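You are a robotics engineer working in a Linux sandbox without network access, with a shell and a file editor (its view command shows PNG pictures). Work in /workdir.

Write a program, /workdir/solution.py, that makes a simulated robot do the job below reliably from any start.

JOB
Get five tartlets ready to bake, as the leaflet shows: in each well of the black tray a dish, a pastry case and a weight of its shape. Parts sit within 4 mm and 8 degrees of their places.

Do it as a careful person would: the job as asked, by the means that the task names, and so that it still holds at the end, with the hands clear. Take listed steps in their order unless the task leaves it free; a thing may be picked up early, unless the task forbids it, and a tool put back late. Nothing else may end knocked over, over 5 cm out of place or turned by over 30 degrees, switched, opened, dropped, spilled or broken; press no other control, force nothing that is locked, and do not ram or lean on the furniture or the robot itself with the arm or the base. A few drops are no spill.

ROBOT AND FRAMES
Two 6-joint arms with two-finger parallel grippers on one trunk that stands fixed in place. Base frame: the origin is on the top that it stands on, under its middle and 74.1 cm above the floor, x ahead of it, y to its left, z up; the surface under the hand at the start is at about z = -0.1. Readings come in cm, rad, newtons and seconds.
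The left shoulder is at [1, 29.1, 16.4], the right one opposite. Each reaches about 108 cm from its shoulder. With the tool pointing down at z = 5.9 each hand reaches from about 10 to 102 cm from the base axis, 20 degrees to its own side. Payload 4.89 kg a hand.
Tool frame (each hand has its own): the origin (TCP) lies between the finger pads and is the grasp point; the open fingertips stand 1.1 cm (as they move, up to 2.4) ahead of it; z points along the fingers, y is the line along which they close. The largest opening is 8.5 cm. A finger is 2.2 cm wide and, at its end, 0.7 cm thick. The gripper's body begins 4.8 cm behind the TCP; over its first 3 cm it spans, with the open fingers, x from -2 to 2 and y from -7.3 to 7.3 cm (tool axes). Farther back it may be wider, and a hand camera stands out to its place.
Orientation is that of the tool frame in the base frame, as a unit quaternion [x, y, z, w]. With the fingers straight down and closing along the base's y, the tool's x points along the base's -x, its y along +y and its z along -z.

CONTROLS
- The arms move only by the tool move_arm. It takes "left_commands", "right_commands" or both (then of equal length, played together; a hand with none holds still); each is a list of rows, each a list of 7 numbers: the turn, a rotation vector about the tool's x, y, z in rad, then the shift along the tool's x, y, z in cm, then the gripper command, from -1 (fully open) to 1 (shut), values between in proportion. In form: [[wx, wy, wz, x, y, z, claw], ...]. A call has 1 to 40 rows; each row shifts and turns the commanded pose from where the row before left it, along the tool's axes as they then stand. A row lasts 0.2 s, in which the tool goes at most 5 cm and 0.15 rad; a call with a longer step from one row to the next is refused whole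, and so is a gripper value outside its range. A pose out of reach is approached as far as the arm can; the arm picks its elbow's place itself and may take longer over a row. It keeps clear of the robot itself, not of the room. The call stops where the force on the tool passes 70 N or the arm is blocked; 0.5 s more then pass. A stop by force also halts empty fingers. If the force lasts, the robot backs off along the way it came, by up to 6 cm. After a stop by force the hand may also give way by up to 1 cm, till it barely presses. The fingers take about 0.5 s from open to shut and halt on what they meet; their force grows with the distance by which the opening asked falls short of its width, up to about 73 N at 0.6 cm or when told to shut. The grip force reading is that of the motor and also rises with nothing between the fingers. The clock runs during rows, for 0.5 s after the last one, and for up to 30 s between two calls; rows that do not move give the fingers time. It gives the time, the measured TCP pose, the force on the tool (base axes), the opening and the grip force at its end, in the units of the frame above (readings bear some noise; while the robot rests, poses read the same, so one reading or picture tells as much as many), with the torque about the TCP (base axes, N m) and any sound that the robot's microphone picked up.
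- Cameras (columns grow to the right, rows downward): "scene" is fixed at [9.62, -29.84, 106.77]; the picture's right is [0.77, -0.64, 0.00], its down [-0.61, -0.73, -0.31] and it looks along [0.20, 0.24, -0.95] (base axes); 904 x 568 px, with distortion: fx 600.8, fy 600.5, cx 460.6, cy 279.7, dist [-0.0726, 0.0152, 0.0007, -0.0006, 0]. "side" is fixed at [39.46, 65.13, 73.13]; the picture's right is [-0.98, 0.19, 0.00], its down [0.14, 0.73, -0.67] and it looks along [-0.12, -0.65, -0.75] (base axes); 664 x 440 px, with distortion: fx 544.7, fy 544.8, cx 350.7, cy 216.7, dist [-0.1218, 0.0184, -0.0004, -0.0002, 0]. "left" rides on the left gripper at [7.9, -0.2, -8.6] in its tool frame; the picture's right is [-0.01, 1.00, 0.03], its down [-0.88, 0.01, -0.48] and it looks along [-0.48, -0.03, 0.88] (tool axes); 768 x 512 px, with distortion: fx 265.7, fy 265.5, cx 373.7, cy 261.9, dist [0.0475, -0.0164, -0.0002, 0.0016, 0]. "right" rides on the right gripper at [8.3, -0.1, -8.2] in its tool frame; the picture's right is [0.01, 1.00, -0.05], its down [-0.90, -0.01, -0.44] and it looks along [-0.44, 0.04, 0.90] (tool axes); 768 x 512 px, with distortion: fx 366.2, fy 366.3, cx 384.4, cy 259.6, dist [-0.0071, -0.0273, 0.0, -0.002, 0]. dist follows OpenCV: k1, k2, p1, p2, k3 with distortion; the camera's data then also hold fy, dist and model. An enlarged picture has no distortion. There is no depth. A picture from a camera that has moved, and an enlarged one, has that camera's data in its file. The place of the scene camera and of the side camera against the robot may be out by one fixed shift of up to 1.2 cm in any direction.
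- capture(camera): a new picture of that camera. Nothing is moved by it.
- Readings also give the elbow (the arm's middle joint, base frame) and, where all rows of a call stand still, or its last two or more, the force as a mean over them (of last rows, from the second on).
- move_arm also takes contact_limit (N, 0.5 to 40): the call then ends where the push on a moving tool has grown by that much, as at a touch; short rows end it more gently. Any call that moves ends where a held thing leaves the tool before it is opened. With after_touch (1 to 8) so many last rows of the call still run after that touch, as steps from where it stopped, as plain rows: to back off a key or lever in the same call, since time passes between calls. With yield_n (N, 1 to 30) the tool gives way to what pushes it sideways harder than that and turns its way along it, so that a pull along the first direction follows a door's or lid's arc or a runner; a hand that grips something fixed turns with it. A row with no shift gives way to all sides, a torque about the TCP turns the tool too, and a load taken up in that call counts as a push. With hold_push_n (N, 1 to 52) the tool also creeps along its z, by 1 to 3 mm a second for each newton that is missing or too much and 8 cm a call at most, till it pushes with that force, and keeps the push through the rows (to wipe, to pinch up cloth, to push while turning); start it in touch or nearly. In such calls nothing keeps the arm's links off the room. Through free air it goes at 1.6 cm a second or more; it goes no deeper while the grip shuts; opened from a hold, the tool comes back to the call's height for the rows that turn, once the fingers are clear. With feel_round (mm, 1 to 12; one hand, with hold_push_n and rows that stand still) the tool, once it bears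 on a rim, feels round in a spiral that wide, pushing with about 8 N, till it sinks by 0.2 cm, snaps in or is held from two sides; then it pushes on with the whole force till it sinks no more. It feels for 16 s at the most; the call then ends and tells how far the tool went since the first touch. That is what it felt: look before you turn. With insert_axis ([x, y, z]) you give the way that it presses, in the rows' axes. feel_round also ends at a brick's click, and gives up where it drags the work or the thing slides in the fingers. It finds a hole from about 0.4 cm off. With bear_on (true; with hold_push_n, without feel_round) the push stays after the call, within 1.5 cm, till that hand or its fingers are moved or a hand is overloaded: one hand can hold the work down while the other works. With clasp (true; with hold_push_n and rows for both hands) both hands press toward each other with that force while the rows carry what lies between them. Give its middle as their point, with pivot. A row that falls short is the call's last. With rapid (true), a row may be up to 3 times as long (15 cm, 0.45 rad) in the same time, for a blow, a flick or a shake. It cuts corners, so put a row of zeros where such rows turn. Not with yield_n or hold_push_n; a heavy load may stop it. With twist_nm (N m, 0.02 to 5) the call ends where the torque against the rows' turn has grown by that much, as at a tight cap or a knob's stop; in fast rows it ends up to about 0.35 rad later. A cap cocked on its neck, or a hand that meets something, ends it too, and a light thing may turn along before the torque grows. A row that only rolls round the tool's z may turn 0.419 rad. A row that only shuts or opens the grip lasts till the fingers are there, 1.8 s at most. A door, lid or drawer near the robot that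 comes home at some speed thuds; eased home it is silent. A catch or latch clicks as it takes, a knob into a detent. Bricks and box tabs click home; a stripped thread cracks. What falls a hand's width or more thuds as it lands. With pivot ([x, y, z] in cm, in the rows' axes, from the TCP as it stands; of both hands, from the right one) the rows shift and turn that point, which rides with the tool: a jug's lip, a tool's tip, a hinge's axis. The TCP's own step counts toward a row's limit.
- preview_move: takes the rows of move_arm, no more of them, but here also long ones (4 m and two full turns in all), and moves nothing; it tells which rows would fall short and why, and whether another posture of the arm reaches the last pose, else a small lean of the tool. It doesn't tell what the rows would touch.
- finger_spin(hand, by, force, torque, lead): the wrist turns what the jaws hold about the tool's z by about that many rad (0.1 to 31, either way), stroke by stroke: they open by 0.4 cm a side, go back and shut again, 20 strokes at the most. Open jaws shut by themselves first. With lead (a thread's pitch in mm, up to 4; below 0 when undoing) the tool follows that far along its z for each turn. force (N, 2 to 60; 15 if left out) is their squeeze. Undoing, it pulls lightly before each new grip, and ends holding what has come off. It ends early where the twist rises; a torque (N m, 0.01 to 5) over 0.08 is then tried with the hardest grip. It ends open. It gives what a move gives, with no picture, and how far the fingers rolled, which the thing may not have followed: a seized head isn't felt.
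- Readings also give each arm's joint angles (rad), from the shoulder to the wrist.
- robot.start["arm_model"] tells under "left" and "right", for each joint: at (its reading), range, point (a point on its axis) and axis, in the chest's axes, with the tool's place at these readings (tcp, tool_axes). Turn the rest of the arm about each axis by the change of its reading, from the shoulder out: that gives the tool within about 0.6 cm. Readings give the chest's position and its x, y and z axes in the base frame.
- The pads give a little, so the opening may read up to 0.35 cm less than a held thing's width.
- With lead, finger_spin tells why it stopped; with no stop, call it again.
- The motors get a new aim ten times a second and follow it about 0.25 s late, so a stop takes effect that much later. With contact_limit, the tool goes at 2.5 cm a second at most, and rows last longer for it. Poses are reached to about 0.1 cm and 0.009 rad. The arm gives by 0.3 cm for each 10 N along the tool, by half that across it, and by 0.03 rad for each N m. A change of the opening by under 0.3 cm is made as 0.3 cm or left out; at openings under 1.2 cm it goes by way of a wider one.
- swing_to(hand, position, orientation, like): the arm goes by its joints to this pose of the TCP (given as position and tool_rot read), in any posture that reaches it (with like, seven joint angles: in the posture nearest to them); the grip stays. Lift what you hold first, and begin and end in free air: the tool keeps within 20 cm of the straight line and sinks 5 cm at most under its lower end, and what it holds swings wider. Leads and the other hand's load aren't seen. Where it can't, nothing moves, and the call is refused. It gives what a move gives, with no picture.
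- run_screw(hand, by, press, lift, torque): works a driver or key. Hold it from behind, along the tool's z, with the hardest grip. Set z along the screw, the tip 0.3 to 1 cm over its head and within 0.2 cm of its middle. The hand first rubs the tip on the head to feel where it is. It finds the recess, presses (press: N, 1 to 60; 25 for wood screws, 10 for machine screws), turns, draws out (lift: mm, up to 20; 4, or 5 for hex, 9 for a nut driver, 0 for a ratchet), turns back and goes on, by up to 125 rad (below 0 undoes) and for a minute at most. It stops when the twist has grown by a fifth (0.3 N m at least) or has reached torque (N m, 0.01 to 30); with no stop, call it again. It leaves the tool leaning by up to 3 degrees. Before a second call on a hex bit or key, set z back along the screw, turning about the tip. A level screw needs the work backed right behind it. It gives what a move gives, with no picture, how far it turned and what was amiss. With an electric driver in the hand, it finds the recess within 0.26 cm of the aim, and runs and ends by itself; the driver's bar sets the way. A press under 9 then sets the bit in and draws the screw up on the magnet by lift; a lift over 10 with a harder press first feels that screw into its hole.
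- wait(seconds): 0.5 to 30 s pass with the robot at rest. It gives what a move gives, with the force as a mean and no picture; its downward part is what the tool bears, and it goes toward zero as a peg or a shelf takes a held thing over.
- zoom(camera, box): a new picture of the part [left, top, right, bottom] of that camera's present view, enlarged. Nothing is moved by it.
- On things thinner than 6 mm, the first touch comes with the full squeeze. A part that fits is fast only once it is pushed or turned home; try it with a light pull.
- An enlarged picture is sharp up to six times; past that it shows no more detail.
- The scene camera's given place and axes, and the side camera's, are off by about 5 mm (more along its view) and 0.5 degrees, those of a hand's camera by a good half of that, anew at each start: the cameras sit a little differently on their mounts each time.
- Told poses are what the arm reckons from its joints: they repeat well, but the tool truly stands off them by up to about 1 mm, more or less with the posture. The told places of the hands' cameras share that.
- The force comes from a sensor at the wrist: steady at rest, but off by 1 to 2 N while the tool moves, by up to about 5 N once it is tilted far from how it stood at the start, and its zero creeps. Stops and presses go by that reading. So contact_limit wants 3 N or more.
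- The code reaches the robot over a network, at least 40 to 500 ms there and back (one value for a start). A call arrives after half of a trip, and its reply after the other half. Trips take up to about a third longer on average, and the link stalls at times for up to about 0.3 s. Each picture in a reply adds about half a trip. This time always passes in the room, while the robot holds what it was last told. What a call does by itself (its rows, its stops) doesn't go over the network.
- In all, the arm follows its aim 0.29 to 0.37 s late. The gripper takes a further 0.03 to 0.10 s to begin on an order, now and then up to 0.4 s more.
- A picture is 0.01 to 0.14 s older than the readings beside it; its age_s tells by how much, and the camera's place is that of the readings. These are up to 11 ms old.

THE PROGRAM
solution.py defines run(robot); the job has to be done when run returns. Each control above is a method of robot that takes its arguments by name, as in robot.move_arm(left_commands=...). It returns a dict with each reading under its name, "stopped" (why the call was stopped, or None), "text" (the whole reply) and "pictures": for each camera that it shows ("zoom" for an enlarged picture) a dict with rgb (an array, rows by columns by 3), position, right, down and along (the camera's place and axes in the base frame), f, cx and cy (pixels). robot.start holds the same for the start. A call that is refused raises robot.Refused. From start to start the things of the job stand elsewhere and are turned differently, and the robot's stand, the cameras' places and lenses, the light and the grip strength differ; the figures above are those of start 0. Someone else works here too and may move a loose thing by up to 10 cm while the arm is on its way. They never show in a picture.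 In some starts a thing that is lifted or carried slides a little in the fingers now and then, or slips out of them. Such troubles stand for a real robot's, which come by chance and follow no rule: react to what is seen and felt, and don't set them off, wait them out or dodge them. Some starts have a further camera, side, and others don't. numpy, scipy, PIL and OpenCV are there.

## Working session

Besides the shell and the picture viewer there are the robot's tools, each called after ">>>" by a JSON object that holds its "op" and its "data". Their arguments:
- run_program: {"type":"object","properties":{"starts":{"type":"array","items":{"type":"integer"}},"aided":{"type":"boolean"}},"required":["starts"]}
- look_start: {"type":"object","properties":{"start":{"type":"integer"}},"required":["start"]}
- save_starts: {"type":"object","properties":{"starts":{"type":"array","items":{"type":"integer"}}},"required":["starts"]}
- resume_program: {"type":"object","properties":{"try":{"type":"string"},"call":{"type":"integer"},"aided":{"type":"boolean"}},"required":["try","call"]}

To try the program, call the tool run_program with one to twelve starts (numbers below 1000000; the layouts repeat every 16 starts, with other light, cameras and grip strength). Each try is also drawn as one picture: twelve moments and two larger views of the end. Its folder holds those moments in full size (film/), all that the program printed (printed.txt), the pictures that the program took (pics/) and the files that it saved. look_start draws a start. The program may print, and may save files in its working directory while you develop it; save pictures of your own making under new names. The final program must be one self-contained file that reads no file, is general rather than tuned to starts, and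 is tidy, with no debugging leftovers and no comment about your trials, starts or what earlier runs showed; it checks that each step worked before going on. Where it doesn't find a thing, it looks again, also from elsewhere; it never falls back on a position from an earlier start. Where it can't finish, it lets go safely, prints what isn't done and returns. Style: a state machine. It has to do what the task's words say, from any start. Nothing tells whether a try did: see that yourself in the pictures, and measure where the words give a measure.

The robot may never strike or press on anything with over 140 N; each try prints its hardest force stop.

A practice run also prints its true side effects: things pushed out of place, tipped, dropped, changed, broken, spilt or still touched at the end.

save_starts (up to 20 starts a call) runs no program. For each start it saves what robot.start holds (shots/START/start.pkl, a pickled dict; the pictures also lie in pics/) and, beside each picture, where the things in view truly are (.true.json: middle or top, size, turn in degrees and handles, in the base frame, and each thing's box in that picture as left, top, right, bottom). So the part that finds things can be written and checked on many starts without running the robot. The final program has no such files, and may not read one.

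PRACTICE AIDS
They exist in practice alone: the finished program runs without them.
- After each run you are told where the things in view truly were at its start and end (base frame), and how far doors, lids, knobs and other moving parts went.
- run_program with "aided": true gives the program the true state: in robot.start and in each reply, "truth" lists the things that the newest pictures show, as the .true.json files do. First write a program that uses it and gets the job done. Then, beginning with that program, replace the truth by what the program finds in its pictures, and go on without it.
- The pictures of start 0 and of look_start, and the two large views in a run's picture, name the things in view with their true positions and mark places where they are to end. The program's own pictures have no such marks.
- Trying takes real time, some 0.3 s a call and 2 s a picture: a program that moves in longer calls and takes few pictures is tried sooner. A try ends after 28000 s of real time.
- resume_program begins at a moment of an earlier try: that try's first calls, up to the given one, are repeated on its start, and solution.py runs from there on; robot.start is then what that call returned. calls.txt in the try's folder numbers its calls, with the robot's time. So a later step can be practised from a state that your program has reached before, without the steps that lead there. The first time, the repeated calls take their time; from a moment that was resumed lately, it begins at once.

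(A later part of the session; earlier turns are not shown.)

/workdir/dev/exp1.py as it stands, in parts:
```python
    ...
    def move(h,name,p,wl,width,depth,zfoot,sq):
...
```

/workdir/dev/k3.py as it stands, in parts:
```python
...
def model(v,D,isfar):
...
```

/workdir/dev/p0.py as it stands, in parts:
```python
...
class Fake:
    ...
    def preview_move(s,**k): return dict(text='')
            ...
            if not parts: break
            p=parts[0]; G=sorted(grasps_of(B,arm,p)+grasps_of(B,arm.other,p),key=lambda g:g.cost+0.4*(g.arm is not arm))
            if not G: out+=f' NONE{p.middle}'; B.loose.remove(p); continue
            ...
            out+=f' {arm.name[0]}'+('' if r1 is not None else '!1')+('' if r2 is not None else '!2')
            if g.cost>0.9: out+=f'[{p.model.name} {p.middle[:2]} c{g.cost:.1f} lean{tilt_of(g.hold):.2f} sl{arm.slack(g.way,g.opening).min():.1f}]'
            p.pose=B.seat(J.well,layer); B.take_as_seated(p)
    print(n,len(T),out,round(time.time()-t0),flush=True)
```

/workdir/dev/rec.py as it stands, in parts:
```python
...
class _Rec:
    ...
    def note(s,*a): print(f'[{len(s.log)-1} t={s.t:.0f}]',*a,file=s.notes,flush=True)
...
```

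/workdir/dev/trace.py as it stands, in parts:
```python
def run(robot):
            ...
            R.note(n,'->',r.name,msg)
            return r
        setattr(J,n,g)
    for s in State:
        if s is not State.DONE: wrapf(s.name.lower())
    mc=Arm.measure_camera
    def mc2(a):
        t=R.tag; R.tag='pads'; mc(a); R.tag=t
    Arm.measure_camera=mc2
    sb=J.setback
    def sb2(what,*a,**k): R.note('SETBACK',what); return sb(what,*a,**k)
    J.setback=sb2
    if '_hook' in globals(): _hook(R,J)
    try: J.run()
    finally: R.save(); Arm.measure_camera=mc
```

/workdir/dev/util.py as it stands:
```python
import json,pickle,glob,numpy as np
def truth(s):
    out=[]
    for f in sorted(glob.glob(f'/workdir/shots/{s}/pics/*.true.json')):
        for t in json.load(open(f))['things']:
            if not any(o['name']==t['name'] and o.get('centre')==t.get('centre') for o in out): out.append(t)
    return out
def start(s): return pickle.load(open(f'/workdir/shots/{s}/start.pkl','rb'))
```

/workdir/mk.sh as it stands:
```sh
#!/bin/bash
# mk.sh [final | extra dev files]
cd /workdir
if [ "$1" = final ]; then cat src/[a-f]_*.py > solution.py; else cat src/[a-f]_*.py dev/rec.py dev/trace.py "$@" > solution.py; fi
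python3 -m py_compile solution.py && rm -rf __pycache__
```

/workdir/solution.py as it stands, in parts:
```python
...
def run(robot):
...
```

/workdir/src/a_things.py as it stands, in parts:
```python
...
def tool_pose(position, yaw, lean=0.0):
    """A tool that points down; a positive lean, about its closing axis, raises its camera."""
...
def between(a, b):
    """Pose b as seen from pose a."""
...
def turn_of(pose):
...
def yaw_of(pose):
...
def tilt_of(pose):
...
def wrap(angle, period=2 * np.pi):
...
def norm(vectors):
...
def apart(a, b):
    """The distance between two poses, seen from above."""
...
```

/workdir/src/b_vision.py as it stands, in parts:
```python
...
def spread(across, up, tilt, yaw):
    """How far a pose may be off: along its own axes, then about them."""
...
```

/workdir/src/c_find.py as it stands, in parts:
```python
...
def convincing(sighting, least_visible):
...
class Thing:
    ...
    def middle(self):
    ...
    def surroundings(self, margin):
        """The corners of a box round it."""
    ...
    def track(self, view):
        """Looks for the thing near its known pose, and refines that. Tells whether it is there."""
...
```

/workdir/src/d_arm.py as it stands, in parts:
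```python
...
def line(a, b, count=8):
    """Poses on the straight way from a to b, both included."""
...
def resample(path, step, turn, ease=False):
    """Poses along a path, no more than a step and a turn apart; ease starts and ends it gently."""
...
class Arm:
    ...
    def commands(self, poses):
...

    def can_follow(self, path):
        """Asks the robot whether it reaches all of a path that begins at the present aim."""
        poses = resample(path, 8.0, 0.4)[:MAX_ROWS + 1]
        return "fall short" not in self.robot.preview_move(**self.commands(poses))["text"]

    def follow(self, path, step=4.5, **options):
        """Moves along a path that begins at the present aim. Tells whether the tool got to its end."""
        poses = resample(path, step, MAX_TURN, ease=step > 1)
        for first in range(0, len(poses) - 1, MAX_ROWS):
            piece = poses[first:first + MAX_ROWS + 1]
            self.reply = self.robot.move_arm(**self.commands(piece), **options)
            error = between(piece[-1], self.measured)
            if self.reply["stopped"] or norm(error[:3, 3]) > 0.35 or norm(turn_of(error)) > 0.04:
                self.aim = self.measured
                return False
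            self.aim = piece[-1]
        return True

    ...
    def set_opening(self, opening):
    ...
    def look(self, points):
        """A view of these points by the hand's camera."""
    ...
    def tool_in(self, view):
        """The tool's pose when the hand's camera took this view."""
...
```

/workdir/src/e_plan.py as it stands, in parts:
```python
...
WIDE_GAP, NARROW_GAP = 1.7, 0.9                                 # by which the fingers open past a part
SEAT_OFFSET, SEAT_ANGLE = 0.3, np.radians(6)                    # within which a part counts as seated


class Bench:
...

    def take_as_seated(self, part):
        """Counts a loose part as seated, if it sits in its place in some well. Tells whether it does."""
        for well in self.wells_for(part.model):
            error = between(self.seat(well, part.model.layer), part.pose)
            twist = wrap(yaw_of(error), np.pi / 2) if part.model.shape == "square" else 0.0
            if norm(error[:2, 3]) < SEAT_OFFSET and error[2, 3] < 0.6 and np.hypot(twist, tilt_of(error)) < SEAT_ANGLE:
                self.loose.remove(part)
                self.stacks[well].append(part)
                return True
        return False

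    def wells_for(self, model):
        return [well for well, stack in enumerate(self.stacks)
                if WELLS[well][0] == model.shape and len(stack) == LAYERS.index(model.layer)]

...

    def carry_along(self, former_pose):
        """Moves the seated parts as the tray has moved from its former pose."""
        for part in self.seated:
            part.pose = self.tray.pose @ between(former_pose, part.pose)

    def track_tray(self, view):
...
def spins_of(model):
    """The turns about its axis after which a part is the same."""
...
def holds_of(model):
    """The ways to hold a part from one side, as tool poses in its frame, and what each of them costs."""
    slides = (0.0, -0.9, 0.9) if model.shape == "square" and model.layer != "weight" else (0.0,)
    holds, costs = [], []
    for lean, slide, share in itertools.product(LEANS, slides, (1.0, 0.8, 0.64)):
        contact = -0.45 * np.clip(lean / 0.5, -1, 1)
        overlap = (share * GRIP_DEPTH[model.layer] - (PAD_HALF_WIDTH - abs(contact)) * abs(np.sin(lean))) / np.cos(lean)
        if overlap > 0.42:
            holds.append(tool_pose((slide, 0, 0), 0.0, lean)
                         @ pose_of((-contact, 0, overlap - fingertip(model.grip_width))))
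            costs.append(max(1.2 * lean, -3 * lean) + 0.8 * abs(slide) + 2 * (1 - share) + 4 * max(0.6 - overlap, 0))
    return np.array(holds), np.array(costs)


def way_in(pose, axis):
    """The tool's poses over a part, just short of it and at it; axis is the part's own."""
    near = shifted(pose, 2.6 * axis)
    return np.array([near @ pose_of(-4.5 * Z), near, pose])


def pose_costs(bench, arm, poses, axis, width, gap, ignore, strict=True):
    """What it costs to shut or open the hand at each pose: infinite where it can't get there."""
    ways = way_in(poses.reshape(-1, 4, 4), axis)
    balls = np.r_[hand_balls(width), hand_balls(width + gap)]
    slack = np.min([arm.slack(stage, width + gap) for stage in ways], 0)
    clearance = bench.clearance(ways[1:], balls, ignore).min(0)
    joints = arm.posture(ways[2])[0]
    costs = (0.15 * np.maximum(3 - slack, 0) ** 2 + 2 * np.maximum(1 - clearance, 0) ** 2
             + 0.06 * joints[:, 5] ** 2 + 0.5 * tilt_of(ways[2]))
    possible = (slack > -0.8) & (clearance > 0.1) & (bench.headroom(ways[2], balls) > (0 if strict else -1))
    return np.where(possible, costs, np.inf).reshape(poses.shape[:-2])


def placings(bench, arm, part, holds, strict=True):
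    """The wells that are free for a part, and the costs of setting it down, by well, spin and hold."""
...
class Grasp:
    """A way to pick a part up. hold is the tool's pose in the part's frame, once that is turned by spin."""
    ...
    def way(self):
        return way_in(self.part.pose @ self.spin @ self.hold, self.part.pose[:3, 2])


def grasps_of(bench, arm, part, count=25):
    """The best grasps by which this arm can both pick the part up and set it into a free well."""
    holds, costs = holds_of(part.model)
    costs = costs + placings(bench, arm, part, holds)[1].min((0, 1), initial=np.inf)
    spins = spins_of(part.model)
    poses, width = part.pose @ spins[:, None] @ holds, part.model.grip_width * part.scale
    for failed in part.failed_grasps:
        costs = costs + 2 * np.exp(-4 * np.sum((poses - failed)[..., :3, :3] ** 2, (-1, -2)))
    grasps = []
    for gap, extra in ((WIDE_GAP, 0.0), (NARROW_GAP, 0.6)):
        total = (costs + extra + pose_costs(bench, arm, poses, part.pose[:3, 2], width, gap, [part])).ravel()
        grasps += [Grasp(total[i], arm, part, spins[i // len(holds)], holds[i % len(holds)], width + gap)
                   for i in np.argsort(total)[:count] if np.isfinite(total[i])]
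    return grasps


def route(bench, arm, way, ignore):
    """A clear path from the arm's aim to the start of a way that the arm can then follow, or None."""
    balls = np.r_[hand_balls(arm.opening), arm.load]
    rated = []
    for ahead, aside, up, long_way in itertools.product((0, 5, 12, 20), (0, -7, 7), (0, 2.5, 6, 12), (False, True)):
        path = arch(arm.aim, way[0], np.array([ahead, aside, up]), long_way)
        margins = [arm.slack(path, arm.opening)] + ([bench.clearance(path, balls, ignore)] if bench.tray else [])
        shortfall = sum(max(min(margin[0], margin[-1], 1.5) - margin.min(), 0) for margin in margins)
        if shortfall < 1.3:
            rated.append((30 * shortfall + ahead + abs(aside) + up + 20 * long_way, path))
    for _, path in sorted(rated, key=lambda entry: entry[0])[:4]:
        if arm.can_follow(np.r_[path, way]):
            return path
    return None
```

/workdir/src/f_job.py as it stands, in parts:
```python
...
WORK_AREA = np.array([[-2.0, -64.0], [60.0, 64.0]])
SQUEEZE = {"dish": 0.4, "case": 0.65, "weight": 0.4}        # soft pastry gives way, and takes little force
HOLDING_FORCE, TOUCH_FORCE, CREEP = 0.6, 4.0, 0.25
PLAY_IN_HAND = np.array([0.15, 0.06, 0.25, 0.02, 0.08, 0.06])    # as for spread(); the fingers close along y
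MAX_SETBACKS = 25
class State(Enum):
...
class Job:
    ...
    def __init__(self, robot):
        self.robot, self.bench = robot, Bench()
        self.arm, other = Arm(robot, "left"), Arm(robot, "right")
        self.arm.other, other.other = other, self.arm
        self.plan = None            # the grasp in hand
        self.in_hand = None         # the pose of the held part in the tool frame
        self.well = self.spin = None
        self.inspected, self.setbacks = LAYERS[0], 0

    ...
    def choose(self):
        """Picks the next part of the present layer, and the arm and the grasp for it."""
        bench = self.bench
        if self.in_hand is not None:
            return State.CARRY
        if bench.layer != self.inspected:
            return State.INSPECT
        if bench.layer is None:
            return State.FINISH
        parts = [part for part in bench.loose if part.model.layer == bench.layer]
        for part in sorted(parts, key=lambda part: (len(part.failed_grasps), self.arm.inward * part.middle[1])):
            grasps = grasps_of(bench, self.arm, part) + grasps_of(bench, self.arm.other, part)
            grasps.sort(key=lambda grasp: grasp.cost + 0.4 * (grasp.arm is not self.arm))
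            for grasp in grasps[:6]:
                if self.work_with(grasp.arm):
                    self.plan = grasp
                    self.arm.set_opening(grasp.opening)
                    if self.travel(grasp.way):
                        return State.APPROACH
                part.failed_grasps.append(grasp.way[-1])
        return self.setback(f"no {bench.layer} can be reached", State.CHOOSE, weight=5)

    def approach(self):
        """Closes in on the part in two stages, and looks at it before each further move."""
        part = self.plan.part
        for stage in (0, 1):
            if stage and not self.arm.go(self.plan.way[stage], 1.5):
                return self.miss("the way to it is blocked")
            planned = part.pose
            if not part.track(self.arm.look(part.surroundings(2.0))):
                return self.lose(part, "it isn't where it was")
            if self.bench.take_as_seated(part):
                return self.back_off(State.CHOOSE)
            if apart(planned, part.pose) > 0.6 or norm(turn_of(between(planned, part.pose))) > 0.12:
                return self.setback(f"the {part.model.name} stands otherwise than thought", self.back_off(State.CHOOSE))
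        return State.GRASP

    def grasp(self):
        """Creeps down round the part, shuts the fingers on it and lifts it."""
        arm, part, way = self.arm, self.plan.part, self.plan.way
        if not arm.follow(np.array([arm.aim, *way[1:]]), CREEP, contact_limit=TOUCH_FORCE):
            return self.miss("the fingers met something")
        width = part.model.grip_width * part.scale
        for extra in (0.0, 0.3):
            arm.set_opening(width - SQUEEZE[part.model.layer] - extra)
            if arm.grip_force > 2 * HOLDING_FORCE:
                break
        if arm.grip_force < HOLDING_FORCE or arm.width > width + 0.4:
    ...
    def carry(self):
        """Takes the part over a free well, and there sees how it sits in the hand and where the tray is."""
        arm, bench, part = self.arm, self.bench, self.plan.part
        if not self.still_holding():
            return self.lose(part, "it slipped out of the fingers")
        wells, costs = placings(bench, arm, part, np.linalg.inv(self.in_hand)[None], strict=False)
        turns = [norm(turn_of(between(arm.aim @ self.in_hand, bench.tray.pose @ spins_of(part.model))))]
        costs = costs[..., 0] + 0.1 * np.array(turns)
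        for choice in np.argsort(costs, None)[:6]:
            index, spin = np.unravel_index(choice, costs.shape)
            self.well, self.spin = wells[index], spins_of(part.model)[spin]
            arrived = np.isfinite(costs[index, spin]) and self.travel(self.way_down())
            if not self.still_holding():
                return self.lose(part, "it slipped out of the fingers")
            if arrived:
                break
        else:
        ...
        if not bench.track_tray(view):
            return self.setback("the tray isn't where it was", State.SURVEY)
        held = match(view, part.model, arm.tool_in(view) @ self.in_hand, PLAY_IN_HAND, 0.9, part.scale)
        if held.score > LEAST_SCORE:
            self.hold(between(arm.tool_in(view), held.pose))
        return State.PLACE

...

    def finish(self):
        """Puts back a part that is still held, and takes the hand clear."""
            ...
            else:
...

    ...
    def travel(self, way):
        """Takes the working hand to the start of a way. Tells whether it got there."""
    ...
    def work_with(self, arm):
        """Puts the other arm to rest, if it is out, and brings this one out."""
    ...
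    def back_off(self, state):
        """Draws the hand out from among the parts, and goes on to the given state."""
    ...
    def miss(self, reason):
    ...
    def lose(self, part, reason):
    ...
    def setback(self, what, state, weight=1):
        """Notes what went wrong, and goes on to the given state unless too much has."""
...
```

```bash
cd /workdir && cat > dev/ed.py <<'E'
def sub(f,a,b):
    import glob
    f=glob.glob(f'/workdir/src/{f}_*.py')[0] if len(f)==1 else f
    s=open(f).read(); assert s.count(a)==1,(f,a,s.count(a)); open(f,'w').write(s.replace(a,b))
def block(f,start,end,b):
    import glob
    f=glob.glob(f'/workdir/src/{f}_*.py')[0] if len(f)==1 else f
    s=open(f).read(); assert s.count(start)==1,(f,start); i=s.index(start); j=s.index(end,i+1); open(f,'w').write(s[:i]+b+s[j:])
E
cd dev && python3 - <<'E'
from ed import *
block('e','    def take_as_seated','    def wells_for','''    def sits_in(self, well, part, view):
        """Whether the view shows the part in its place in this well."""
        seat = self.seat(well, part.model.layer)
        sighting = match(view, part.model, seat, PLAY_IN_SEAT, 0.6, part.scale)
        return (convincing(sighting, 0.5) and sighting.score > SEAT_SCORE and apart(seat, sighting.pose) < SEAT_OFFSET
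                and norm(turn_of(between(seat, sighting.pose))) < SEAT_ANGLE)

    def take_as_seated(self, part, view):
        """Counts a loose part as seated, if the view shows it so. Tells whether it does."""
        for well in self.wells_for(part.model):
            seat = self.seat(well, part.model.layer)
            if apart(seat, part.pose) < 2 and self.sits_in(well, part, view):
                part.pose, part.sightings, part.failed_grasps = seat, [], []
                self.loose.remove(part)
                self.stacks[well].append(part)
                return True
        return False

''')
sub('e','''SEAT_OFFSET, SEAT_ANGLE = 0.3, np.radians(6)                    # within which a part counts as seated
''','''SEAT_OFFSET, SEAT_ANGLE, SEAT_SCORE = 0.33, np.radians(6), 0.5   # for a part to count as seated
PLAY_IN_SEAT = spread(0.2, 0.08, 0.03, 0.08)
''')
sub('e','slides = (0.0, -0.9, 0.9) if','slides = (0.0, -0.8, 0.8, 1.4) if')
sub('e','0.8 * abs(slide)','slide ** 2')
sub('e','''axis is the part's own."""''','''axis is the way out."""''')
sub('e','''def pose_costs(''','''def way_out(poses, part):
    """The direction in which a part is lifted: along its axis, and a little toward a leaning hand."""
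    return 0.6 * part.pose[:3, 2] - 0.4 * poses[..., :3, 2] / np.abs(poses[..., :3, 2] @ part.pose[:3, 2:3])


def pose_costs(''')
sub('e','''    ways = way_in(poses.reshape(-1, 4, 4), axis)
''','''    ways = way_in(poses, axis).reshape(3, -1, 4, 4)
''')
sub('e','''        return way_in(self.part.pose @ self.spin @ self.hold, self.part.pose[:3, 2])
''','''        pose = self.part.pose @ self.spin @ self.hold
        return way_in(pose, way_out(pose, self.part))
''')
block('e','def grasps_of','def route','''def best_grasp(bench, arm, part):
    """The best grasp by which this arm can both pick the part up and set it into a free well."""
    holds, costs = holds_of(part.model)
    costs = costs + placings(bench, arm, part, holds)[1].min((0, 1), initial=np.inf)
    spins = spins_of(part.model)
    poses, width = part.pose @ spins[:, None] @ holds, part.model.grip_width * part.scale
    for failed in (pose for by, pose in part.failed_grasps if by is arm):
        alike = np.exp(-4 * np.sum((poses - failed)[..., :3, :3] ** 2, (-1, -2)))
        costs = costs + alike + 3 * alike ** 8 * np.exp(-12 * apart(poses, failed) ** 2)
    gaps = (WIDE_GAP, NARROW_GAP)
    totals = np.array([costs + 0.75 * (WIDE_GAP - gap)
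                       + pose_costs(bench, arm, poses, way_out(poses, part), width, gap, [part]) for gap in gaps])
    gap, spin, hold = np.unravel_index(totals.argmin(), totals.shape)
    return Grasp(totals.min(), arm, part, spins[spin], holds[hold], width + gaps[gap])


''')
sub('e','arm.can_follow(np.r_[path, way])','arm.can_reach(np.r_[resample(path, 8.0, 0.4), line(*way[:2], 4)[1:], line(*way[-2:], 4)[1:]])')
sub('e','''        if arm.can_reach(np.r_[resample(path, 8.0, 0.4), line(*way[:2], 4)[1:], line(*way[-2:], 4)[1:]]):''','''        if arm.can_reach(np.concatenate([resample(path, 8.0, 0.4), *legs])):''')
sub('e','''    for _, path in sorted(rated''','''    legs = [line(a, b, 5)[1:] for a, b in zip(way, way[1:])]
    for _, path in sorted(rated''')
block('d','    def can_follow','    def follow','''    def can_reach(self, poses):
        """Asks the robot whether it reaches these poses in turn; the first is the present aim."""
        return "fall short" not in self.robot.preview_move(**self.commands(poses[:MAX_ROWS + 1]))["text"]

''')
sub('f','''SQUEEZE = {"dish": 0.4, "case": 0.65, "weight": 0.4}        # soft pastry gives way, and takes little force
HOLDING_FORCE, TOUCH_FORCE, CREEP = 0.6, 4.0, 0.25
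''','''INSPECTION_PLACES = ((9, 0, 17), (13, 4, 20))       # from the tray's middle

# The fingers shut in steps, each by so much past the part's width, till they press with the force wanted.
# Pastry takes small steps, since it keeps a dent from a jolt.
SQUEEZES = {"dish": (0.4, 0.72), "case": (-0.2, 0.12, 0.44, 0.76), "weight": (0.4, 0.72)}
GRIP_FORCE = {"dish": 8.0, "case": 1.4, "weight": 8.0}
HOLDING_FORCE, TOUCH_FORCE, CREEP = 0.6, 4.0, 0.25
''')
sub('f','self.inspected, self.setbacks = LAYERS[0], 0','self.begun, self.setbacks = {LAYERS[0]}, 0')
block('f','        if bench.layer != self.inspected','    def carry','''        if bench.layer not in self.begun:
            return State.INSPECT
        if bench.layer is None:
            return State.FINISH
        parts = [part for part in bench.loose if part.model.layer == bench.layer]
        for part in sorted(parts, key=lambda part: (len(part.failed_grasps) // 4, self.arm.inward * part.middle[1])):
            grasp = min((best_grasp(bench, arm, part) for arm in (self.arm, self.arm.other)),
                        key=lambda grasp: grasp.cost + 0.4 * (grasp.arm is not self.arm))
            if np.isfinite(grasp.cost):
                break
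        else:
            return self.setback(f"no {bench.layer} can be reached", State.FINISH)
        self.plan = grasp
        if self.work_with(grasp.arm):
            self.arm.set_opening(grasp.opening)
            if self.travel(grasp.way):
                return State.APPROACH
        part.failed_grasps.append((grasp.arm, grasp.way[-1]))
        return self.setback(f"the {part.model.name} needs another grasp", State.CHOOSE, weight=0.3)

    def approach(self):
        """Closes in on the part in two stages, and looks at it before each further move."""
        part = self.plan.part
        for stage in (0, 1):
            if stage and not self.arm.go(self.plan.way[stage], 1.5):
                return self.miss("the way to it is blocked")
            planned, view = part.pose, self.arm.look(part.surroundings(2.0))
            if self.bench.take_as_seated(part, view):
                return self.back_off(State.CHOOSE)
            if not part.track(view):
                return self.lose(part, "it isn't where it was")
            if apart(planned, part.pose) > 0.6 or norm(turn_of(between(planned, part.pose))) > 0.12:
                return self.setback(f"the {part.model.name} stands otherwise than thought", self.back_off(State.CHOOSE))
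        return State.GRASP

    def grasp(self):
        """Creeps down round the part, shuts the fingers on it and lifts it."""
        arm, part, way = self.arm, self.plan.part, self.plan.way
        if not arm.follow(np.array([arm.aim, *way[1:]]), CREEP, contact_limit=TOUCH_FORCE):
            return self.miss("the fingers didn't get round it")
        width = part.model.grip_width * part.scale
        for squeeze in SQUEEZES[part.model.layer]:
            arm.set_opening(width - squeeze)
            if squeeze > 0.3 and arm.grip_force > GRIP_FORCE[part.model.layer]:
                break
        if arm.grip_force < HOLDING_FORCE or arm.width > width + 0.4:
            arm.set_opening(self.plan.opening)
            return self.miss("the fingers didn't get hold of it")
        self.hold(np.linalg.inv(self.plan.hold))
        arm.follow(way[::-1], 1.2)
        return State.CARRY

''')
sub('f','''        held = match(view, part.model, arm.tool_in(view) @ self.in_hand, PLAY_IN_HAND, 0.9, part.scale)
''','''        squash = (part.scale - arm.width / part.model.grip_width) * (part.model.layer == "case")
        held = match(view, part.model, arm.tool_in(view) @ self.in_hand, PLAY_IN_HAND, 0.9,
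                     part.scale + squash * (0.3 * X - Y))
''')
block('f','''        part = self.plan.part
        if not part.track(self.arm.look''','    def finish','''        part = self.plan.part
        view = self.arm.look(part.surroundings(2.0))
        if self.bench.take_as_seated(part, view):
            return State.CHOOSE
        return self.lose(part, "it doesn't sit right")

    def inspect(self):
        """After each layer, looks down at the tray. A part that has left its place counts as loose again."""
        bench, arm, doubtful = self.bench, self.arm, range(len(WELLS))
        arm.set_opening(FULL_OPENING)
        for offset in INSPECTION_PLACES:
            self.travel(tool_pose(bench.tray.pose[:3, 3] + offset, 0.0, CAMERA_DOWN)[None])
            view = arm.look(bench.tray.surroundings(1))
            if not bench.track_tray(view):
                return self.setback("the tray isn't where it was", State.SURVEY)
            doubtful = [well for well in doubtful if not bench.sits_in(well, bench.stacks[well][-1], view)]
            if not doubtful:
                break
        self.begun.add(bench.layer)
        bench.loose += [bench.stacks[well].pop() for well in doubtful]
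        return self.setback("a part seems to have left its place", State.CHOOSE) if doubtful else State.CHOOSE

''')
sub('/workdir/dev/trace.py','''                e=between(J.bench.seat(J.well,p.model.layer),p.pose); msg=f'{e[:3,3]} tilt {np.degrees(tilt_of(e)):.0f} yaw {np.degrees(wrap(yaw_of(e),np.pi/2)):.1f} {np.array([s.score for s in p.sightings])}\'''','''                pass''')
sub('/workdir/dev/trace.py','''    sb=J.setback
''','''    global match
    m0=match
    def match(view,model,pose,limits,*a,**k):
        g=m0(view,model,pose,limits,*a,**k)
        if limits is PLAY_IN_SEAT or limits is PLAY_IN_HAND:
            e=between(pose,g.pose); R.note('   SEAT' if limits is PLAY_IN_SEAT else '   HELD',model.name,f'{g.score:.2f} {g.visible:.2f}',e[:3,3],np.degrees(turn_of(e)).round(1))
        return g
    sb=J.setback
''')
sub('/workdir/dev/trace.py','Arm.measure_camera=mc\n','Arm.measure_camera=mc; match=m0\n')
s=open('p0.py').read()
s=s.replace("sorted(grasps_of(B,arm,p)+grasps_of(B,arm.other,p),","sorted([g for g in (best_grasp(B,arm,p),best_grasp(B,arm.other,p)) if np.isfinite(g.cost)],").replace("B.take_as_seated(p)","B.loose.remove(p); B.stacks[J.well].append(p)").replace("lean{tilt_of(g.hold):.2f}","lean{tilt_of(g.hold):.2f} x{g.hold[0,3]:.1f}")
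open('p0.py','w').write(s)
E
export OMP_NUM_THREADS=1 OPENBLAS_NUM_THREADS=1; python3 p0.py 4 8 & python3 p0.py 10 11; wait; cd ..; ./mk.sh
```

```text
Traceback (most recent call last):
  File "/workdir/dev/p0.py", line 19, in <module>
    p=parts[0]; G=sorted([g for g in (best_grasp(B,arm,p),best_grasp(B,arm.other,p)) if np.isfinite(g.cost)],key=lambda g:g.cost+0.4*(g.arm is not arm))
                                      ~~~~~~~~~~^^^^^^^^^
  File "/workdir/src/e_plan.py", line 211, in best_grasp
    + pose_costs(bench, arm, poses, way_out(poses, part), width, gap, [part]) for gap in gaps])
      ~~~~~~~~~~^^^^^^^^^^^^^^^^^^^^^^^^^^^^^^^^^^^^^^^^^^^^^^^^^^^^^^^^^^^^^
  File "/workdir/src/e_plan.py", line 160, in pose_costs
    ways = way_in(poses, axis).reshape(3, -1, 4, 4)
           ~~~~~~^^^^^^^^^^^^^
  File "/workdir/src/e_plan.py", line 149, in way_in
    near = shifted(pose, 2.6 * axis)
  File "/workdir/src/a_things.py", line 39, in shifted
    return pose_of(shift) @ pose
           ~~~~~~~^^^^^^^
  File "/workdir/src/a_things.py", line 28, in pose_of
    pose[..., :3, :3] = Rotation.from_rotvec(turn.copy()).as_matrix()
                        ~~~~~~~~~~~~~~~~~~~~^^^^^^^^^^^^^
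  File "scipy/spatial/transform/_rotation.pyx", line 1280, in scipy.spatial.transform._rotation.Rotation.from_rotvec
ValueError: Expected `rot_vec` to have shape (3,) or (N, 3), got (4, 88, 3)
Traceback (most recent call last):
  File "/workdir/dev/p0.py", line 19, in <module>
    p=parts[0]; G=sorted([g for g in (best_grasp(B,arm,p),best_grasp(B,arm.other,p)) if np.isfinite(g.cost)],key=lambda g:g.cost+0.4*(g.arm is not arm))
                                      ~~~~~~~~~~^^^^^^^^^
  File "/workdir/src/e_plan.py", line 211, in best_grasp
    + pose_costs(bench, arm, poses, way_out(poses, part), width, gap, [part]) for gap in gaps])
      ~~~~~~~~~~^^^^^^^^^^^^^^^^^^^^^^^^^^^^^^^^^^^^^^^^^^^^^^^^^^^^^^^^^^^^^
  File "/workdir/src/e_plan.py", line 160, in pose_costs
    ways = way_in(poses, axis).reshape(3, -1, 4, 4)
           ~~~~~~^^^^^^^^^^^^^
  File "/workdir/src/e_plan.py", line 149, in way_in
    near = shifted(pose, 2.6 * axis)
  File "/workdir/src/a_things.py", line 39, in shifted
    return pose_of(shift) @ pose
           ~~~~~~~^^^^^^^
  File "/workdir/src/a_things.py", line 28, in pose_of
    pose[..., :3, :3] = Rotation.from_rotvec(turn.copy()).as_matrix()
                        ~~~~~~~~~~~~~~~~~~~~^^^^^^^^^^^^^
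  File "scipy/spatial/transform/_rotation.pyx", line 1280, in scipy.spatial.transform._rotation.Rotation.from_rotvec
ValueError: Expected `rot_vec` to have shape (3,) or (N, 3), got (24, 22, 3)
```

```bash
cd /workdir/dev && python3 - <<'E'
from ed import *
sub('a','Rotation.from_rotvec(turn.copy()).as_matrix()','Rotation.from_rotvec(turn.reshape(-1, 3).copy()).as_matrix().reshape(turn.shape + (3,))')
E
export OMP_NUM_THREADS=1 OPENBLAS_NUM_THREADS=1; python3 p0.py 4 8 & python3 p0.py 10 11; wait; cd ..; ./mk.sh
```

```text
10 16  l r r r r r[square case [ 18.1 -38. ] c1.7 lean0.70 x0.5 sl2.0] r r l l l l l l l 9
4 16  l l[square dish [16.6 38.3] c3.9 lean0.70 x1.3 sl0.0] r r r l l l l l l l l l l 10
11 16  l l l[square dish [19.4 37. ] c1.8 lean0.55 x0.3 sl2.0] l l l l l l l l l l l l 9
8 16  l[square dish [17.2 49. ] c2.0 lean0.70 x0.5 sl2.2] r r r r l l l l l l l l l l 9
```

>>> {"op": "run_program", "data": {"starts": [36,48,49,50,51,53], "aided": true}}

```text
start 36: the program crashed; ended at 212 s after 150 calls; force stops 0; side effects: none; picture: runs/011_start36/film.png
truly, at the start (base frame, cm): tartlet tray middle [25.2, 3.2, -0.3], turned -94.0 degrees; round tartlet dish middle [28.4, -17.3, 1.1], turned 15.0 degrees; round pastry case middle [33.8, 24.7, 1.3], turned 152.0 degrees; round pastry weight middle [40.7, 16.3, 2.0], turned -137.0 degrees; round tartlet dish middle [23.8, 48.8, 0.7], turned 48.0 degrees; round pastry case middle [34.5, 43.6, 1.3], turned 42.0 degrees; round pastry weight middle [38.7, 1.8, 2.0], turned 42.0 degrees; round tartlet dish middle [15.9, 27.3, 0.1], turned 125.0 degrees; round pastry case middle [18.6, -9.4, 1.4], turned -137.0 degrees; round pastry weight middle [39.6, -10.4, 2.0], turned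 -125.0 degrees; square tartlet dish middle [34.6, -35.1, 1.1], turned -159.0 degrees; square pastry case middle [20.7, -32.1, 1.3], turned 133.0 degrees; square pastry weight middle [40.2, 7.6, 2.0], turned 56.0 degrees; square tartlet dish middle [16.5, 38.3, 0.1], turned -83.0 degrees; square pastry case middle [10.7, -26.1, 0.3], turned 7.0 degrees; square pastry weight middle [37.6, -2.8, 2.0], turned -88.0 degrees
truly, at the end (base frame, cm): tartlet tray middle [25.2, 3.2, -0.3], turned -94.0 degrees; round tartlet dish middle [28.7, -5.9, 0.5], turned 11.0 degrees; round pastry case middle [33.9, 24.7, 1.3], turned 152.0 degrees; round pastry weight middle [40.7, 16.3, 2.0], turned -137.0 degrees; round tartlet dish middle [29.4, 2.9, 0.5], turned 15.0 degrees; round pastry case middle [34.5, 43.6, 1.3], turned 42.0 degrees; round pastry weight middle [38.7, 1.8, 2.0], turned 42.0 degrees; round tartlet dish middle [30.1, 11.7, 0.5], turned 121.0 degrees; round pastry case middle [18.6, -9.4, 1.4], turned -137.0 degrees; round pastry weight middle [39.6, -10.4, 2.0], turned -125.0 degrees; square tartlet dish middle [21.3, 7.9, 0.5], turned 176.0 degrees; square pastry case middle [20.7, -32.1, 1.3], turned 133.0 degrees; square pastry weight middle [40.2, 7.6, 2.0], turned 56.0 degrees; square tartlet dish middle [16.5, 38.3, 0.1], turned -83.0 degrees; square pastry case middle [10.7, -26.1, 0.3], turned 7.0 degrees; square pastry weight middle [37.6, -2.8, 2.0], turned -88.0 degrees
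Setback: the square dish needs another grasp.
Setback: the square dish needs another grasp.
Setback: the square dish needs another grasp.
Setback: the square dish needs another grasp.
Setback: the square dish needs another grasp.
Setback: the square dish needs another grasp.
Setback: the square dish needs another grasp.
Setback: the square dish wasn't picked up: the fingers didn't get round it.
Traceback (most recent call last):
  File "solution.py", line 1320, in run
    try: J.run()
         ~~~~~^^
  File "solution.py", line 1011, in run
    state = getattr(self, state.name.lower())()
  File "solution.py", line 1288, in g
    R.tag=n; i0=len(R.log); r=f()
                              ~^^
  File "solution.py", line 1058, in choose
    grasp = min((best_grasp(bench, arm, part) for arm in (self.arm, self.arm.other)),
  File "solution.py", line 1058, in <genexpr>
    grasp = min((best_grasp(bench, arm, part) for arm in (self.arm, self.arm.other)),
                 ~~~~~~~~~~^^^^^^^^^^^^^^^^^^
  File "solution.py", line 935, in best_grasp
    for failed in (pose for by, pose in part.failed_grasps if by is arm):
                  ^^^^^^^^^^^^^^^^^^^^^^^^^^^^^^^^^^^^^^^^^^^^^^^^^^^^^^
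  File "solution.py", line 935, in <genexpr>
    for failed in (pose for by, pose in part.failed_grasps if by is arm):
                            ^^^^^^^^
ValueError: too many values to unpack (expected 2)

start 48: the program crashed; ended at 223 s after 147 calls; force stops 0; side effects: none; picture: runs/011_start48/film.png
truly, at the start (base frame, cm): tartlet tray middle [26.7, -12.9, 0.5], turned -86.0 degrees; round tartlet dish middle [37.0, 16.3, 1.9], turned 141.0 degrees; round pastry case middle [38.0, -42.7, 2.1], turned -34.0 degrees; round pastry weight middle [43.1, 2.1, 2.8], turned -159.0 degrees; round tartlet dish middle [23.2, 32.1, 1.9], turned 16.0 degrees; round pastry case middle [34.0, -51.2, 2.1], turned -79.0 degrees; round pastry weight middle [42.3, -8.7, 2.8], turned 99.0 degrees; round tartlet dish middle [28.2, 7.4, 1.9], turned -28.0 degrees; round pastry case middle [19.7, -35.9, 1.1], turned -172.0 degrees; round pastry weight middle [42.3, -3.2, 2.8], turned 69.0 degrees; square tartlet dish middle [31.5, 32.1, 1.9], turned 64.0 degrees; square pastry case middle [27.7, -44.6, 2.1], turned 30.0 degrees; square pastry weight middle [44.3, -23.1, 2.8], turned 172.0 degrees; square tartlet dish middle [13.3, 29.9, 0.9], turned -142.0 degrees; square pastry case middle [19.0, -44.6, 1.1], turned 97.0 degrees; square pastry weight middle [43.3, -17.5, 2.8], turned 154.0 degrees
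truly, at the end (base frame, cm): tartlet tray middle [26.7, -12.9, 0.5], turned -86.0 degrees; round tartlet dish middle [30.9, -12.7, 1.3], turned 146.0 degrees; round pastry case middle [38.0, -42.7, 2.1], turned -34.0 degrees; round pastry weight middle [43.1, 2.1, 2.8], turned -159.0 degrees; round tartlet dish middle [31.6, -21.5, 1.3], turned 5.0 degrees; round pastry case middle [31.6, -21.4, 1.9], turned -59.0 degrees; round pastry weight middle [42.3, -8.7, 2.8], turned 99.0 degrees; round tartlet dish middle [30.3, -3.9, 1.3], turned -24.0 degrees; round pastry case middle [19.7, -35.9, 1.1], turned -172.0 degrees; round pastry weight middle [42.3, -3.2, 2.8], turned 69.0 degrees; square tartlet dish middle [22.9, -17.6, 1.3], turned 94.0 degrees; square pastry case middle [27.7, -44.6, 2.1], turned 30.0 degrees; square pastry weight middle [44.3, -23.1, 2.8], turned 172.0 degrees; square tartlet dish middle [22.3, -8.9, 1.3], turned -176.0 degrees; square pastry case middle [19.0, -44.6, 1.1], turned 97.0 degrees; square pastry weight middle [43.3, -17.5, 2.8], turned 154.0 degrees
Setback: the square case wasn't picked up: the fingers didn't get round it.
Traceback (most recent call last):
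  File "solution.py", line 1320, in run
    try: J.run()
         ~~~~~^^
  File "solution.py", line 1011, in run
    state = getattr(self, state.name.lower())()
  File "solution.py", line 1288, in g
    R.tag=n; i0=len(R.log); r=f()
                              ~^^
  File "solution.py", line 1058, in choose
    grasp = min((best_grasp(bench, arm, part) for arm in (self.arm, self.arm.other)),
  File "solution.py", line 1058, in <genexpr>
    grasp = min((best_grasp(bench, arm, part) for arm in (self.arm, self.arm.other)),
                 ~~~~~~~~~~^^^^^^^^^^^^^^^^^^
  File "solution.py", line 935, in best_grasp
    for failed in (pose for by, pose in part.failed_grasps if by is arm):
                  ^^^^^^^^^^^^^^^^^^^^^^^^^^^^^^^^^^^^^^^^^^^^^^^^^^^^^^
  File "solution.py", line 935, in <genexpr>
    for failed in (pose for by, pose in part.failed_grasps if by is arm):
                            ^^^^^^^^
ValueError: too many values to unpack (expected 2)

start 49: the program ran to its end; ended at 545 s after 327 calls; force stops 0; side effects: none; picture: runs/011_start49/film.png
truly, at the start (base frame, cm): tartlet tray middle [19.0, -10.2, 0.1], turned 111.0 degrees; round tartlet dish middle [32.5, 15.4, 1.6], turned 180.0 degrees; round pastry case middle [39.6, -39.8, 1.8], turned 83.0 degrees; round pastry weight middle [38.9, 5.4, 2.5], turned -62.0 degrees; round tartlet dish middle [22.1, 36.3, 0.6], turned -78.0 degrees; round pastry case middle [22.5, -46.9, 0.8], turned 55.0 degrees; round pastry weight middle [42.5, -6.3, 2.5], turned -19.0 degrees; round tartlet dish middle [19.5, 6.6, 1.6], turned 16.0 degrees; round pastry case middle [17.6, -31.4, 0.8], turned -145.0 degrees; round pastry weight middle [38.9, -19.2, 2.0], turned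 -87.0 degrees; square tartlet dish middle [32.6, 25.3, 1.6], turned -19.0 degrees; square pastry case middle [43.7, -47.9, 1.8], turned -61.0 degrees; square pastry weight middle [40.1, -1.2, 2.5], turned -76.0 degrees; square tartlet dish middle [11.8, 19.6, 0.6], turned 131.0 degrees; square pastry case middle [27.9, -40.5, 1.8], turned 107.0 degrees; square pastry weight middle [41.8, -14.4, 2.5], turned 153.0 degrees
truly, at the end (base frame, cm): tartlet tray middle [19.0, -10.2, 0.1], turned 111.0 degrees; round tartlet dish middle [18.2, -19.8, 1.0], turned 172.0 degrees; round pastry case middle [15.0, -11.7, 1.6], turned 151.0 degrees; round pastry weight middle [15.1, -11.8, 2.6], turned -70.0 degrees; round tartlet dish middle [11.9, -3.4, 1.0], turned -132.0 degrees; round pastry case middle [11.8, -3.6, 1.6], turned 47.0 degrees; round pastry weight middle [18.3, -20.0, 2.6], turned -27.0 degrees; round tartlet dish middle [15.0, -11.6, 1.0], turned 8.0 degrees; round pastry case middle [18.3, -19.8, 1.6], turned -138.0 degrees; round pastry weight middle [11.8, -3.5, 2.6], turned -125.0 degrees; square tartlet dish middle [24.4, -12.7, 1.0], turned -69.0 degrees; square pastry case middle [24.4, -12.8, 1.6], turned 23.0 degrees; square pastry weight middle [24.4, -12.9, 2.6], turned -65.0 degrees; square tartlet dish middle [21.2, -4.5, 1.0], turned 111.0 degrees; square pastry case middle [21.2, -4.6, 1.6], turned 111.0 degrees; square pastry weight middle [21.3, -4.6, 2.6], turned 111.0 degrees
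Setback: the round case needs another grasp.
Setback: the square case needs another grasp.
All five tartlets are ready to bake.

start 50: the program ran to its end; ended at 632 s after 357 calls; force stops 0; side effects: none; picture: runs/011_start50/film.png
truly, at the start (base frame, cm): tartlet tray middle [26.5, -9.8, 0.3], turned -84.0 degrees; round tartlet dish middle [29.8, 10.6, 1.7], turned -117.0 degrees; round pastry case middle [29.1, -53.6, 1.5], turned -56.0 degrees; round pastry weight middle [38.1, 2.5, 2.6], turned -17.0 degrees; round tartlet dish middle [38.2, -48.9, 1.7], turned 64.0 degrees; round pastry case middle [19.1, -45.2, 0.9], turned 4.0 degrees; round pastry weight middle [41.5, -10.7, 2.6], turned 148.0 degrees; round tartlet dish middle [11.9, 4.0, 0.7], turned -123.0 degrees; round pastry case middle [18.6, -25.6, 1.4], turned -128.0 degrees; round pastry weight middle [42.1, -22.2, 2.6], turned -147.0 degrees; square tartlet dish middle [33.7, 26.1, 1.6], turned -11.0 degrees; square pastry case middle [16.6, 28.2, 1.9], turned 164.0 degrees; square pastry weight middle [39.7, -3.5, 2.6], turned -122.0 degrees; square tartlet dish middle [23.1, 22.5, 1.7], turned -29.0 degrees; square pastry case middle [26.1, -36.9, 1.9], turned -112.0 degrees; square pastry weight middle [42.0, -16.9, 2.6], turned 58.0 degrees
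truly, at the end (base frame, cm): tartlet tray middle [26.5, -9.8, 0.3], turned -84.0 degrees; round tartlet dish middle [30.7, -9.4, 1.1], turned -111.0 degrees; round pastry case middle [31.6, -18.1, 1.7], turned -19.0 degrees; round pastry weight middle [29.7, -0.6, 2.8], turned -26.0 degrees; round tartlet dish middle [31.4, -18.1, 1.1], turned 70.0 degrees; round pastry case middle [30.7, -9.4, 1.7], turned 10.0 degrees; round pastry weight middle [30.7, -9.4, 2.8], turned 155.0 degrees; round tartlet dish middle [29.8, -0.6, 1.1], turned -132.0 degrees; round pastry case middle [29.9, -0.6, 1.7], turned -140.0 degrees; round pastry weight middle [31.5, -18.0, 2.8], turned -142.0 degrees; square tartlet dish middle [22.7, -14.6, 1.1], turned 6.0 degrees; square pastry case middle [22.7, -14.7, 1.7], turned -174.0 degrees; square pastry weight middle [22.8, -14.8, 2.8], turned -175.0 degrees; square tartlet dish middle [21.9, -5.9, 1.1], turned -87.0 degrees; square pastry case middle [21.8, -5.8, 1.7], turned -85.0 degrees; square pastry weight middle [21.9, -5.9, 2.8], turned 5.0 degrees
Setback: the square case has to be found again: it isn't where it was.
Setback: the round case needs another grasp.
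All five tartlets are ready to bake.

start 51: the program ran to its end; ended at 565 s after 328 calls; force stops 0; side effects: none; picture: runs/011_start51/film.png
truly, at the start (base frame, cm): tartlet tray middle [18.3, -0.2, 0.2], turned -86.0 degrees; round tartlet dish middle [21.9, -40.8, 1.7], turned -18.0 degrees; round pastry case middle [25.1, -30.7, 1.9], turned 68.0 degrees; round pastry weight middle [43.2, -10.9, 2.6], turned -9.0 degrees; round tartlet dish middle [26.7, 43.1, 1.4], turned 37.0 degrees; round pastry case middle [26.3, 18.1, 1.9], turned -99.0 degrees; round pastry weight middle [40.6, -5.8, 2.6], turned 97.0 degrees; round tartlet dish middle [32.4, -21.9, 1.7], turned 30.0 degrees; round pastry case middle [21.2, -21.3, 1.9], turned -48.0 degrees; round pastry weight middle [44.7, -15.8, 2.6], turned 152.0 degrees; square tartlet dish middle [40.4, 31.7, 1.7], turned -19.0 degrees; square pastry case middle [35.4, -41.3, 1.9], turned 170.0 degrees; square pastry weight middle [42.3, 1.7, 2.6], turned -85.0 degrees; square tartlet dish middle [21.2, 28.6, 0.7], turned 91.0 degrees; square pastry case middle [37.7, 15.7, 1.9], turned 55.0 degrees; square pastry weight middle [40.4, 9.4, 2.6], turned -29.0 degrees
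truly, at the end (base frame, cm): tartlet tray middle [18.3, -0.2, 0.2], turned -86.0 degrees; round tartlet dish middle [23.0, -8.9, 1.1], turned 17.0 degrees; round pastry case middle [22.4, 0.1, 1.7], turned 72.0 degrees; round pastry weight middle [22.4, 0.1, 2.7], turned -4.0 degrees; round tartlet dish middle [21.8, 8.9, 1.1], turned 24.0 degrees; round pastry case middle [21.9, 8.9, 1.7], turned -95.0 degrees; round pastry weight middle [21.8, 8.9, 2.7], turned 100.0 degrees; round tartlet dish middle [22.4, 0.2, 1.1], turned 35.0 degrees; round pastry case middle [23.1, -8.8, 1.7], turned -44.0 degrees; round pastry weight middle [23.0, -8.7, 2.7], turned 156.0 degrees; square tartlet dish middle [14.5, -4.9, 1.1], turned -86.0 degrees; square pastry case middle [13.8, 3.9, 1.7], turned 94.0 degrees; square pastry weight middle [13.8, 3.8, 2.7], turned -177.0 degrees; square tartlet dish middle [13.7, 3.8, 1.1], turned -176.0 degrees; square pastry case middle [14.4, -4.8, 1.7], turned 4.0 degrees; square pastry weight middle [14.5, -4.9, 2.7], turned -86.0 degrees
Setback: the square dish has to be found again: it isn't where it was.
All five tartlets are ready to bake.

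start 53: the program ran to its end; ended at 523 s after 345 calls; force stops 0; side effects: none; picture: runs/011_start53/film.png
truly, at the start (base frame, cm): tartlet tray middle [22.5, 0.9, 0.1], turned -93.0 degrees; round tartlet dish middle [30.1, -29.4, 1.5], turned 108.0 degrees; round pastry case middle [32.7, 28.9, 1.7], turned 79.0 degrees; round pastry weight middle [40.7, 14.7, 2.4], turned 165.0 degrees; round tartlet dish middle [22.9, 44.1, 1.1], turned -48.0 degrees; round pastry case middle [18.4, -30.2, 1.7], turned 164.0 degrees; round pastry weight middle [41.6, 8.3, 2.4], turned 38.0 degrees; round tartlet dish middle [21.2, 16.4, 1.5], turned 73.0 degrees; round pastry case middle [12.1, -26.7, 0.7], turned -102.0 degrees; round pastry weight middle [40.5, -11.1, 2.4], turned -135.0 degrees; square tartlet dish middle [31.2, -17.4, 1.5], turned 111.0 degrees; square pastry case middle [26.9, 23.9, 1.7], turned 147.0 degrees; square pastry weight middle [41.9, 1.3, 2.4], turned 67.0 degrees; square tartlet dish middle [33.3, 38.6, 1.5], turned 90.0 degrees; square pastry case middle [15.7, -16.7, 1.3], turned 53.0 degrees; square pastry weight middle [40.0, -5.5, 2.4], turned 26.0 degrees
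truly, at the end (base frame, cm): tartlet tray middle [22.6, 0.9, 0.1], turned -93.0 degrees; round tartlet dish middle [26.2, -8.1, 0.9], turned 120.0 degrees; round pastry case middle [27.2, 9.6, 1.5], turned 76.0 degrees; round pastry weight middle [27.1, 9.7, 2.5], turned 163.0 degrees; round tartlet dish middle [27.0, 0.8, 0.9], turned -83.0 degrees; round pastry case middle [26.3, -8.1, 1.5], turned -144.0 degrees; round pastry weight middle [26.4, -8.1, 2.5], turned 37.0 degrees; round tartlet dish middle [27.2, 9.5, 0.9], turned 69.0 degrees; round pastry case middle [26.9, 0.8, 1.5], turned -89.0 degrees; round pastry weight middle [26.9, 0.7, 2.5], turned -137.0 degrees; square tartlet dish middle [18.6, 5.6, 0.9], turned 87.0 degrees; square pastry case middle [18.6, 5.6, 1.5], turned 177.0 degrees; square pastry weight middle [18.7, 5.5, 2.5], turned 87.0 degrees; square tartlet dish middle [18.1, -3.3, 0.9], turned 87.0 degrees; square pastry case middle [18.2, -3.3, 1.5], turned -3.0 degrees; square pastry weight middle [18.3, -3.4, 2.5], turned -3.0 degrees
Setback: the round dish needs another grasp.
Setback: the round case needs another grasp.
Setback: the round case has to be found again: it slipped out of the fingers.
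All five tartlets are ready to bake.
```

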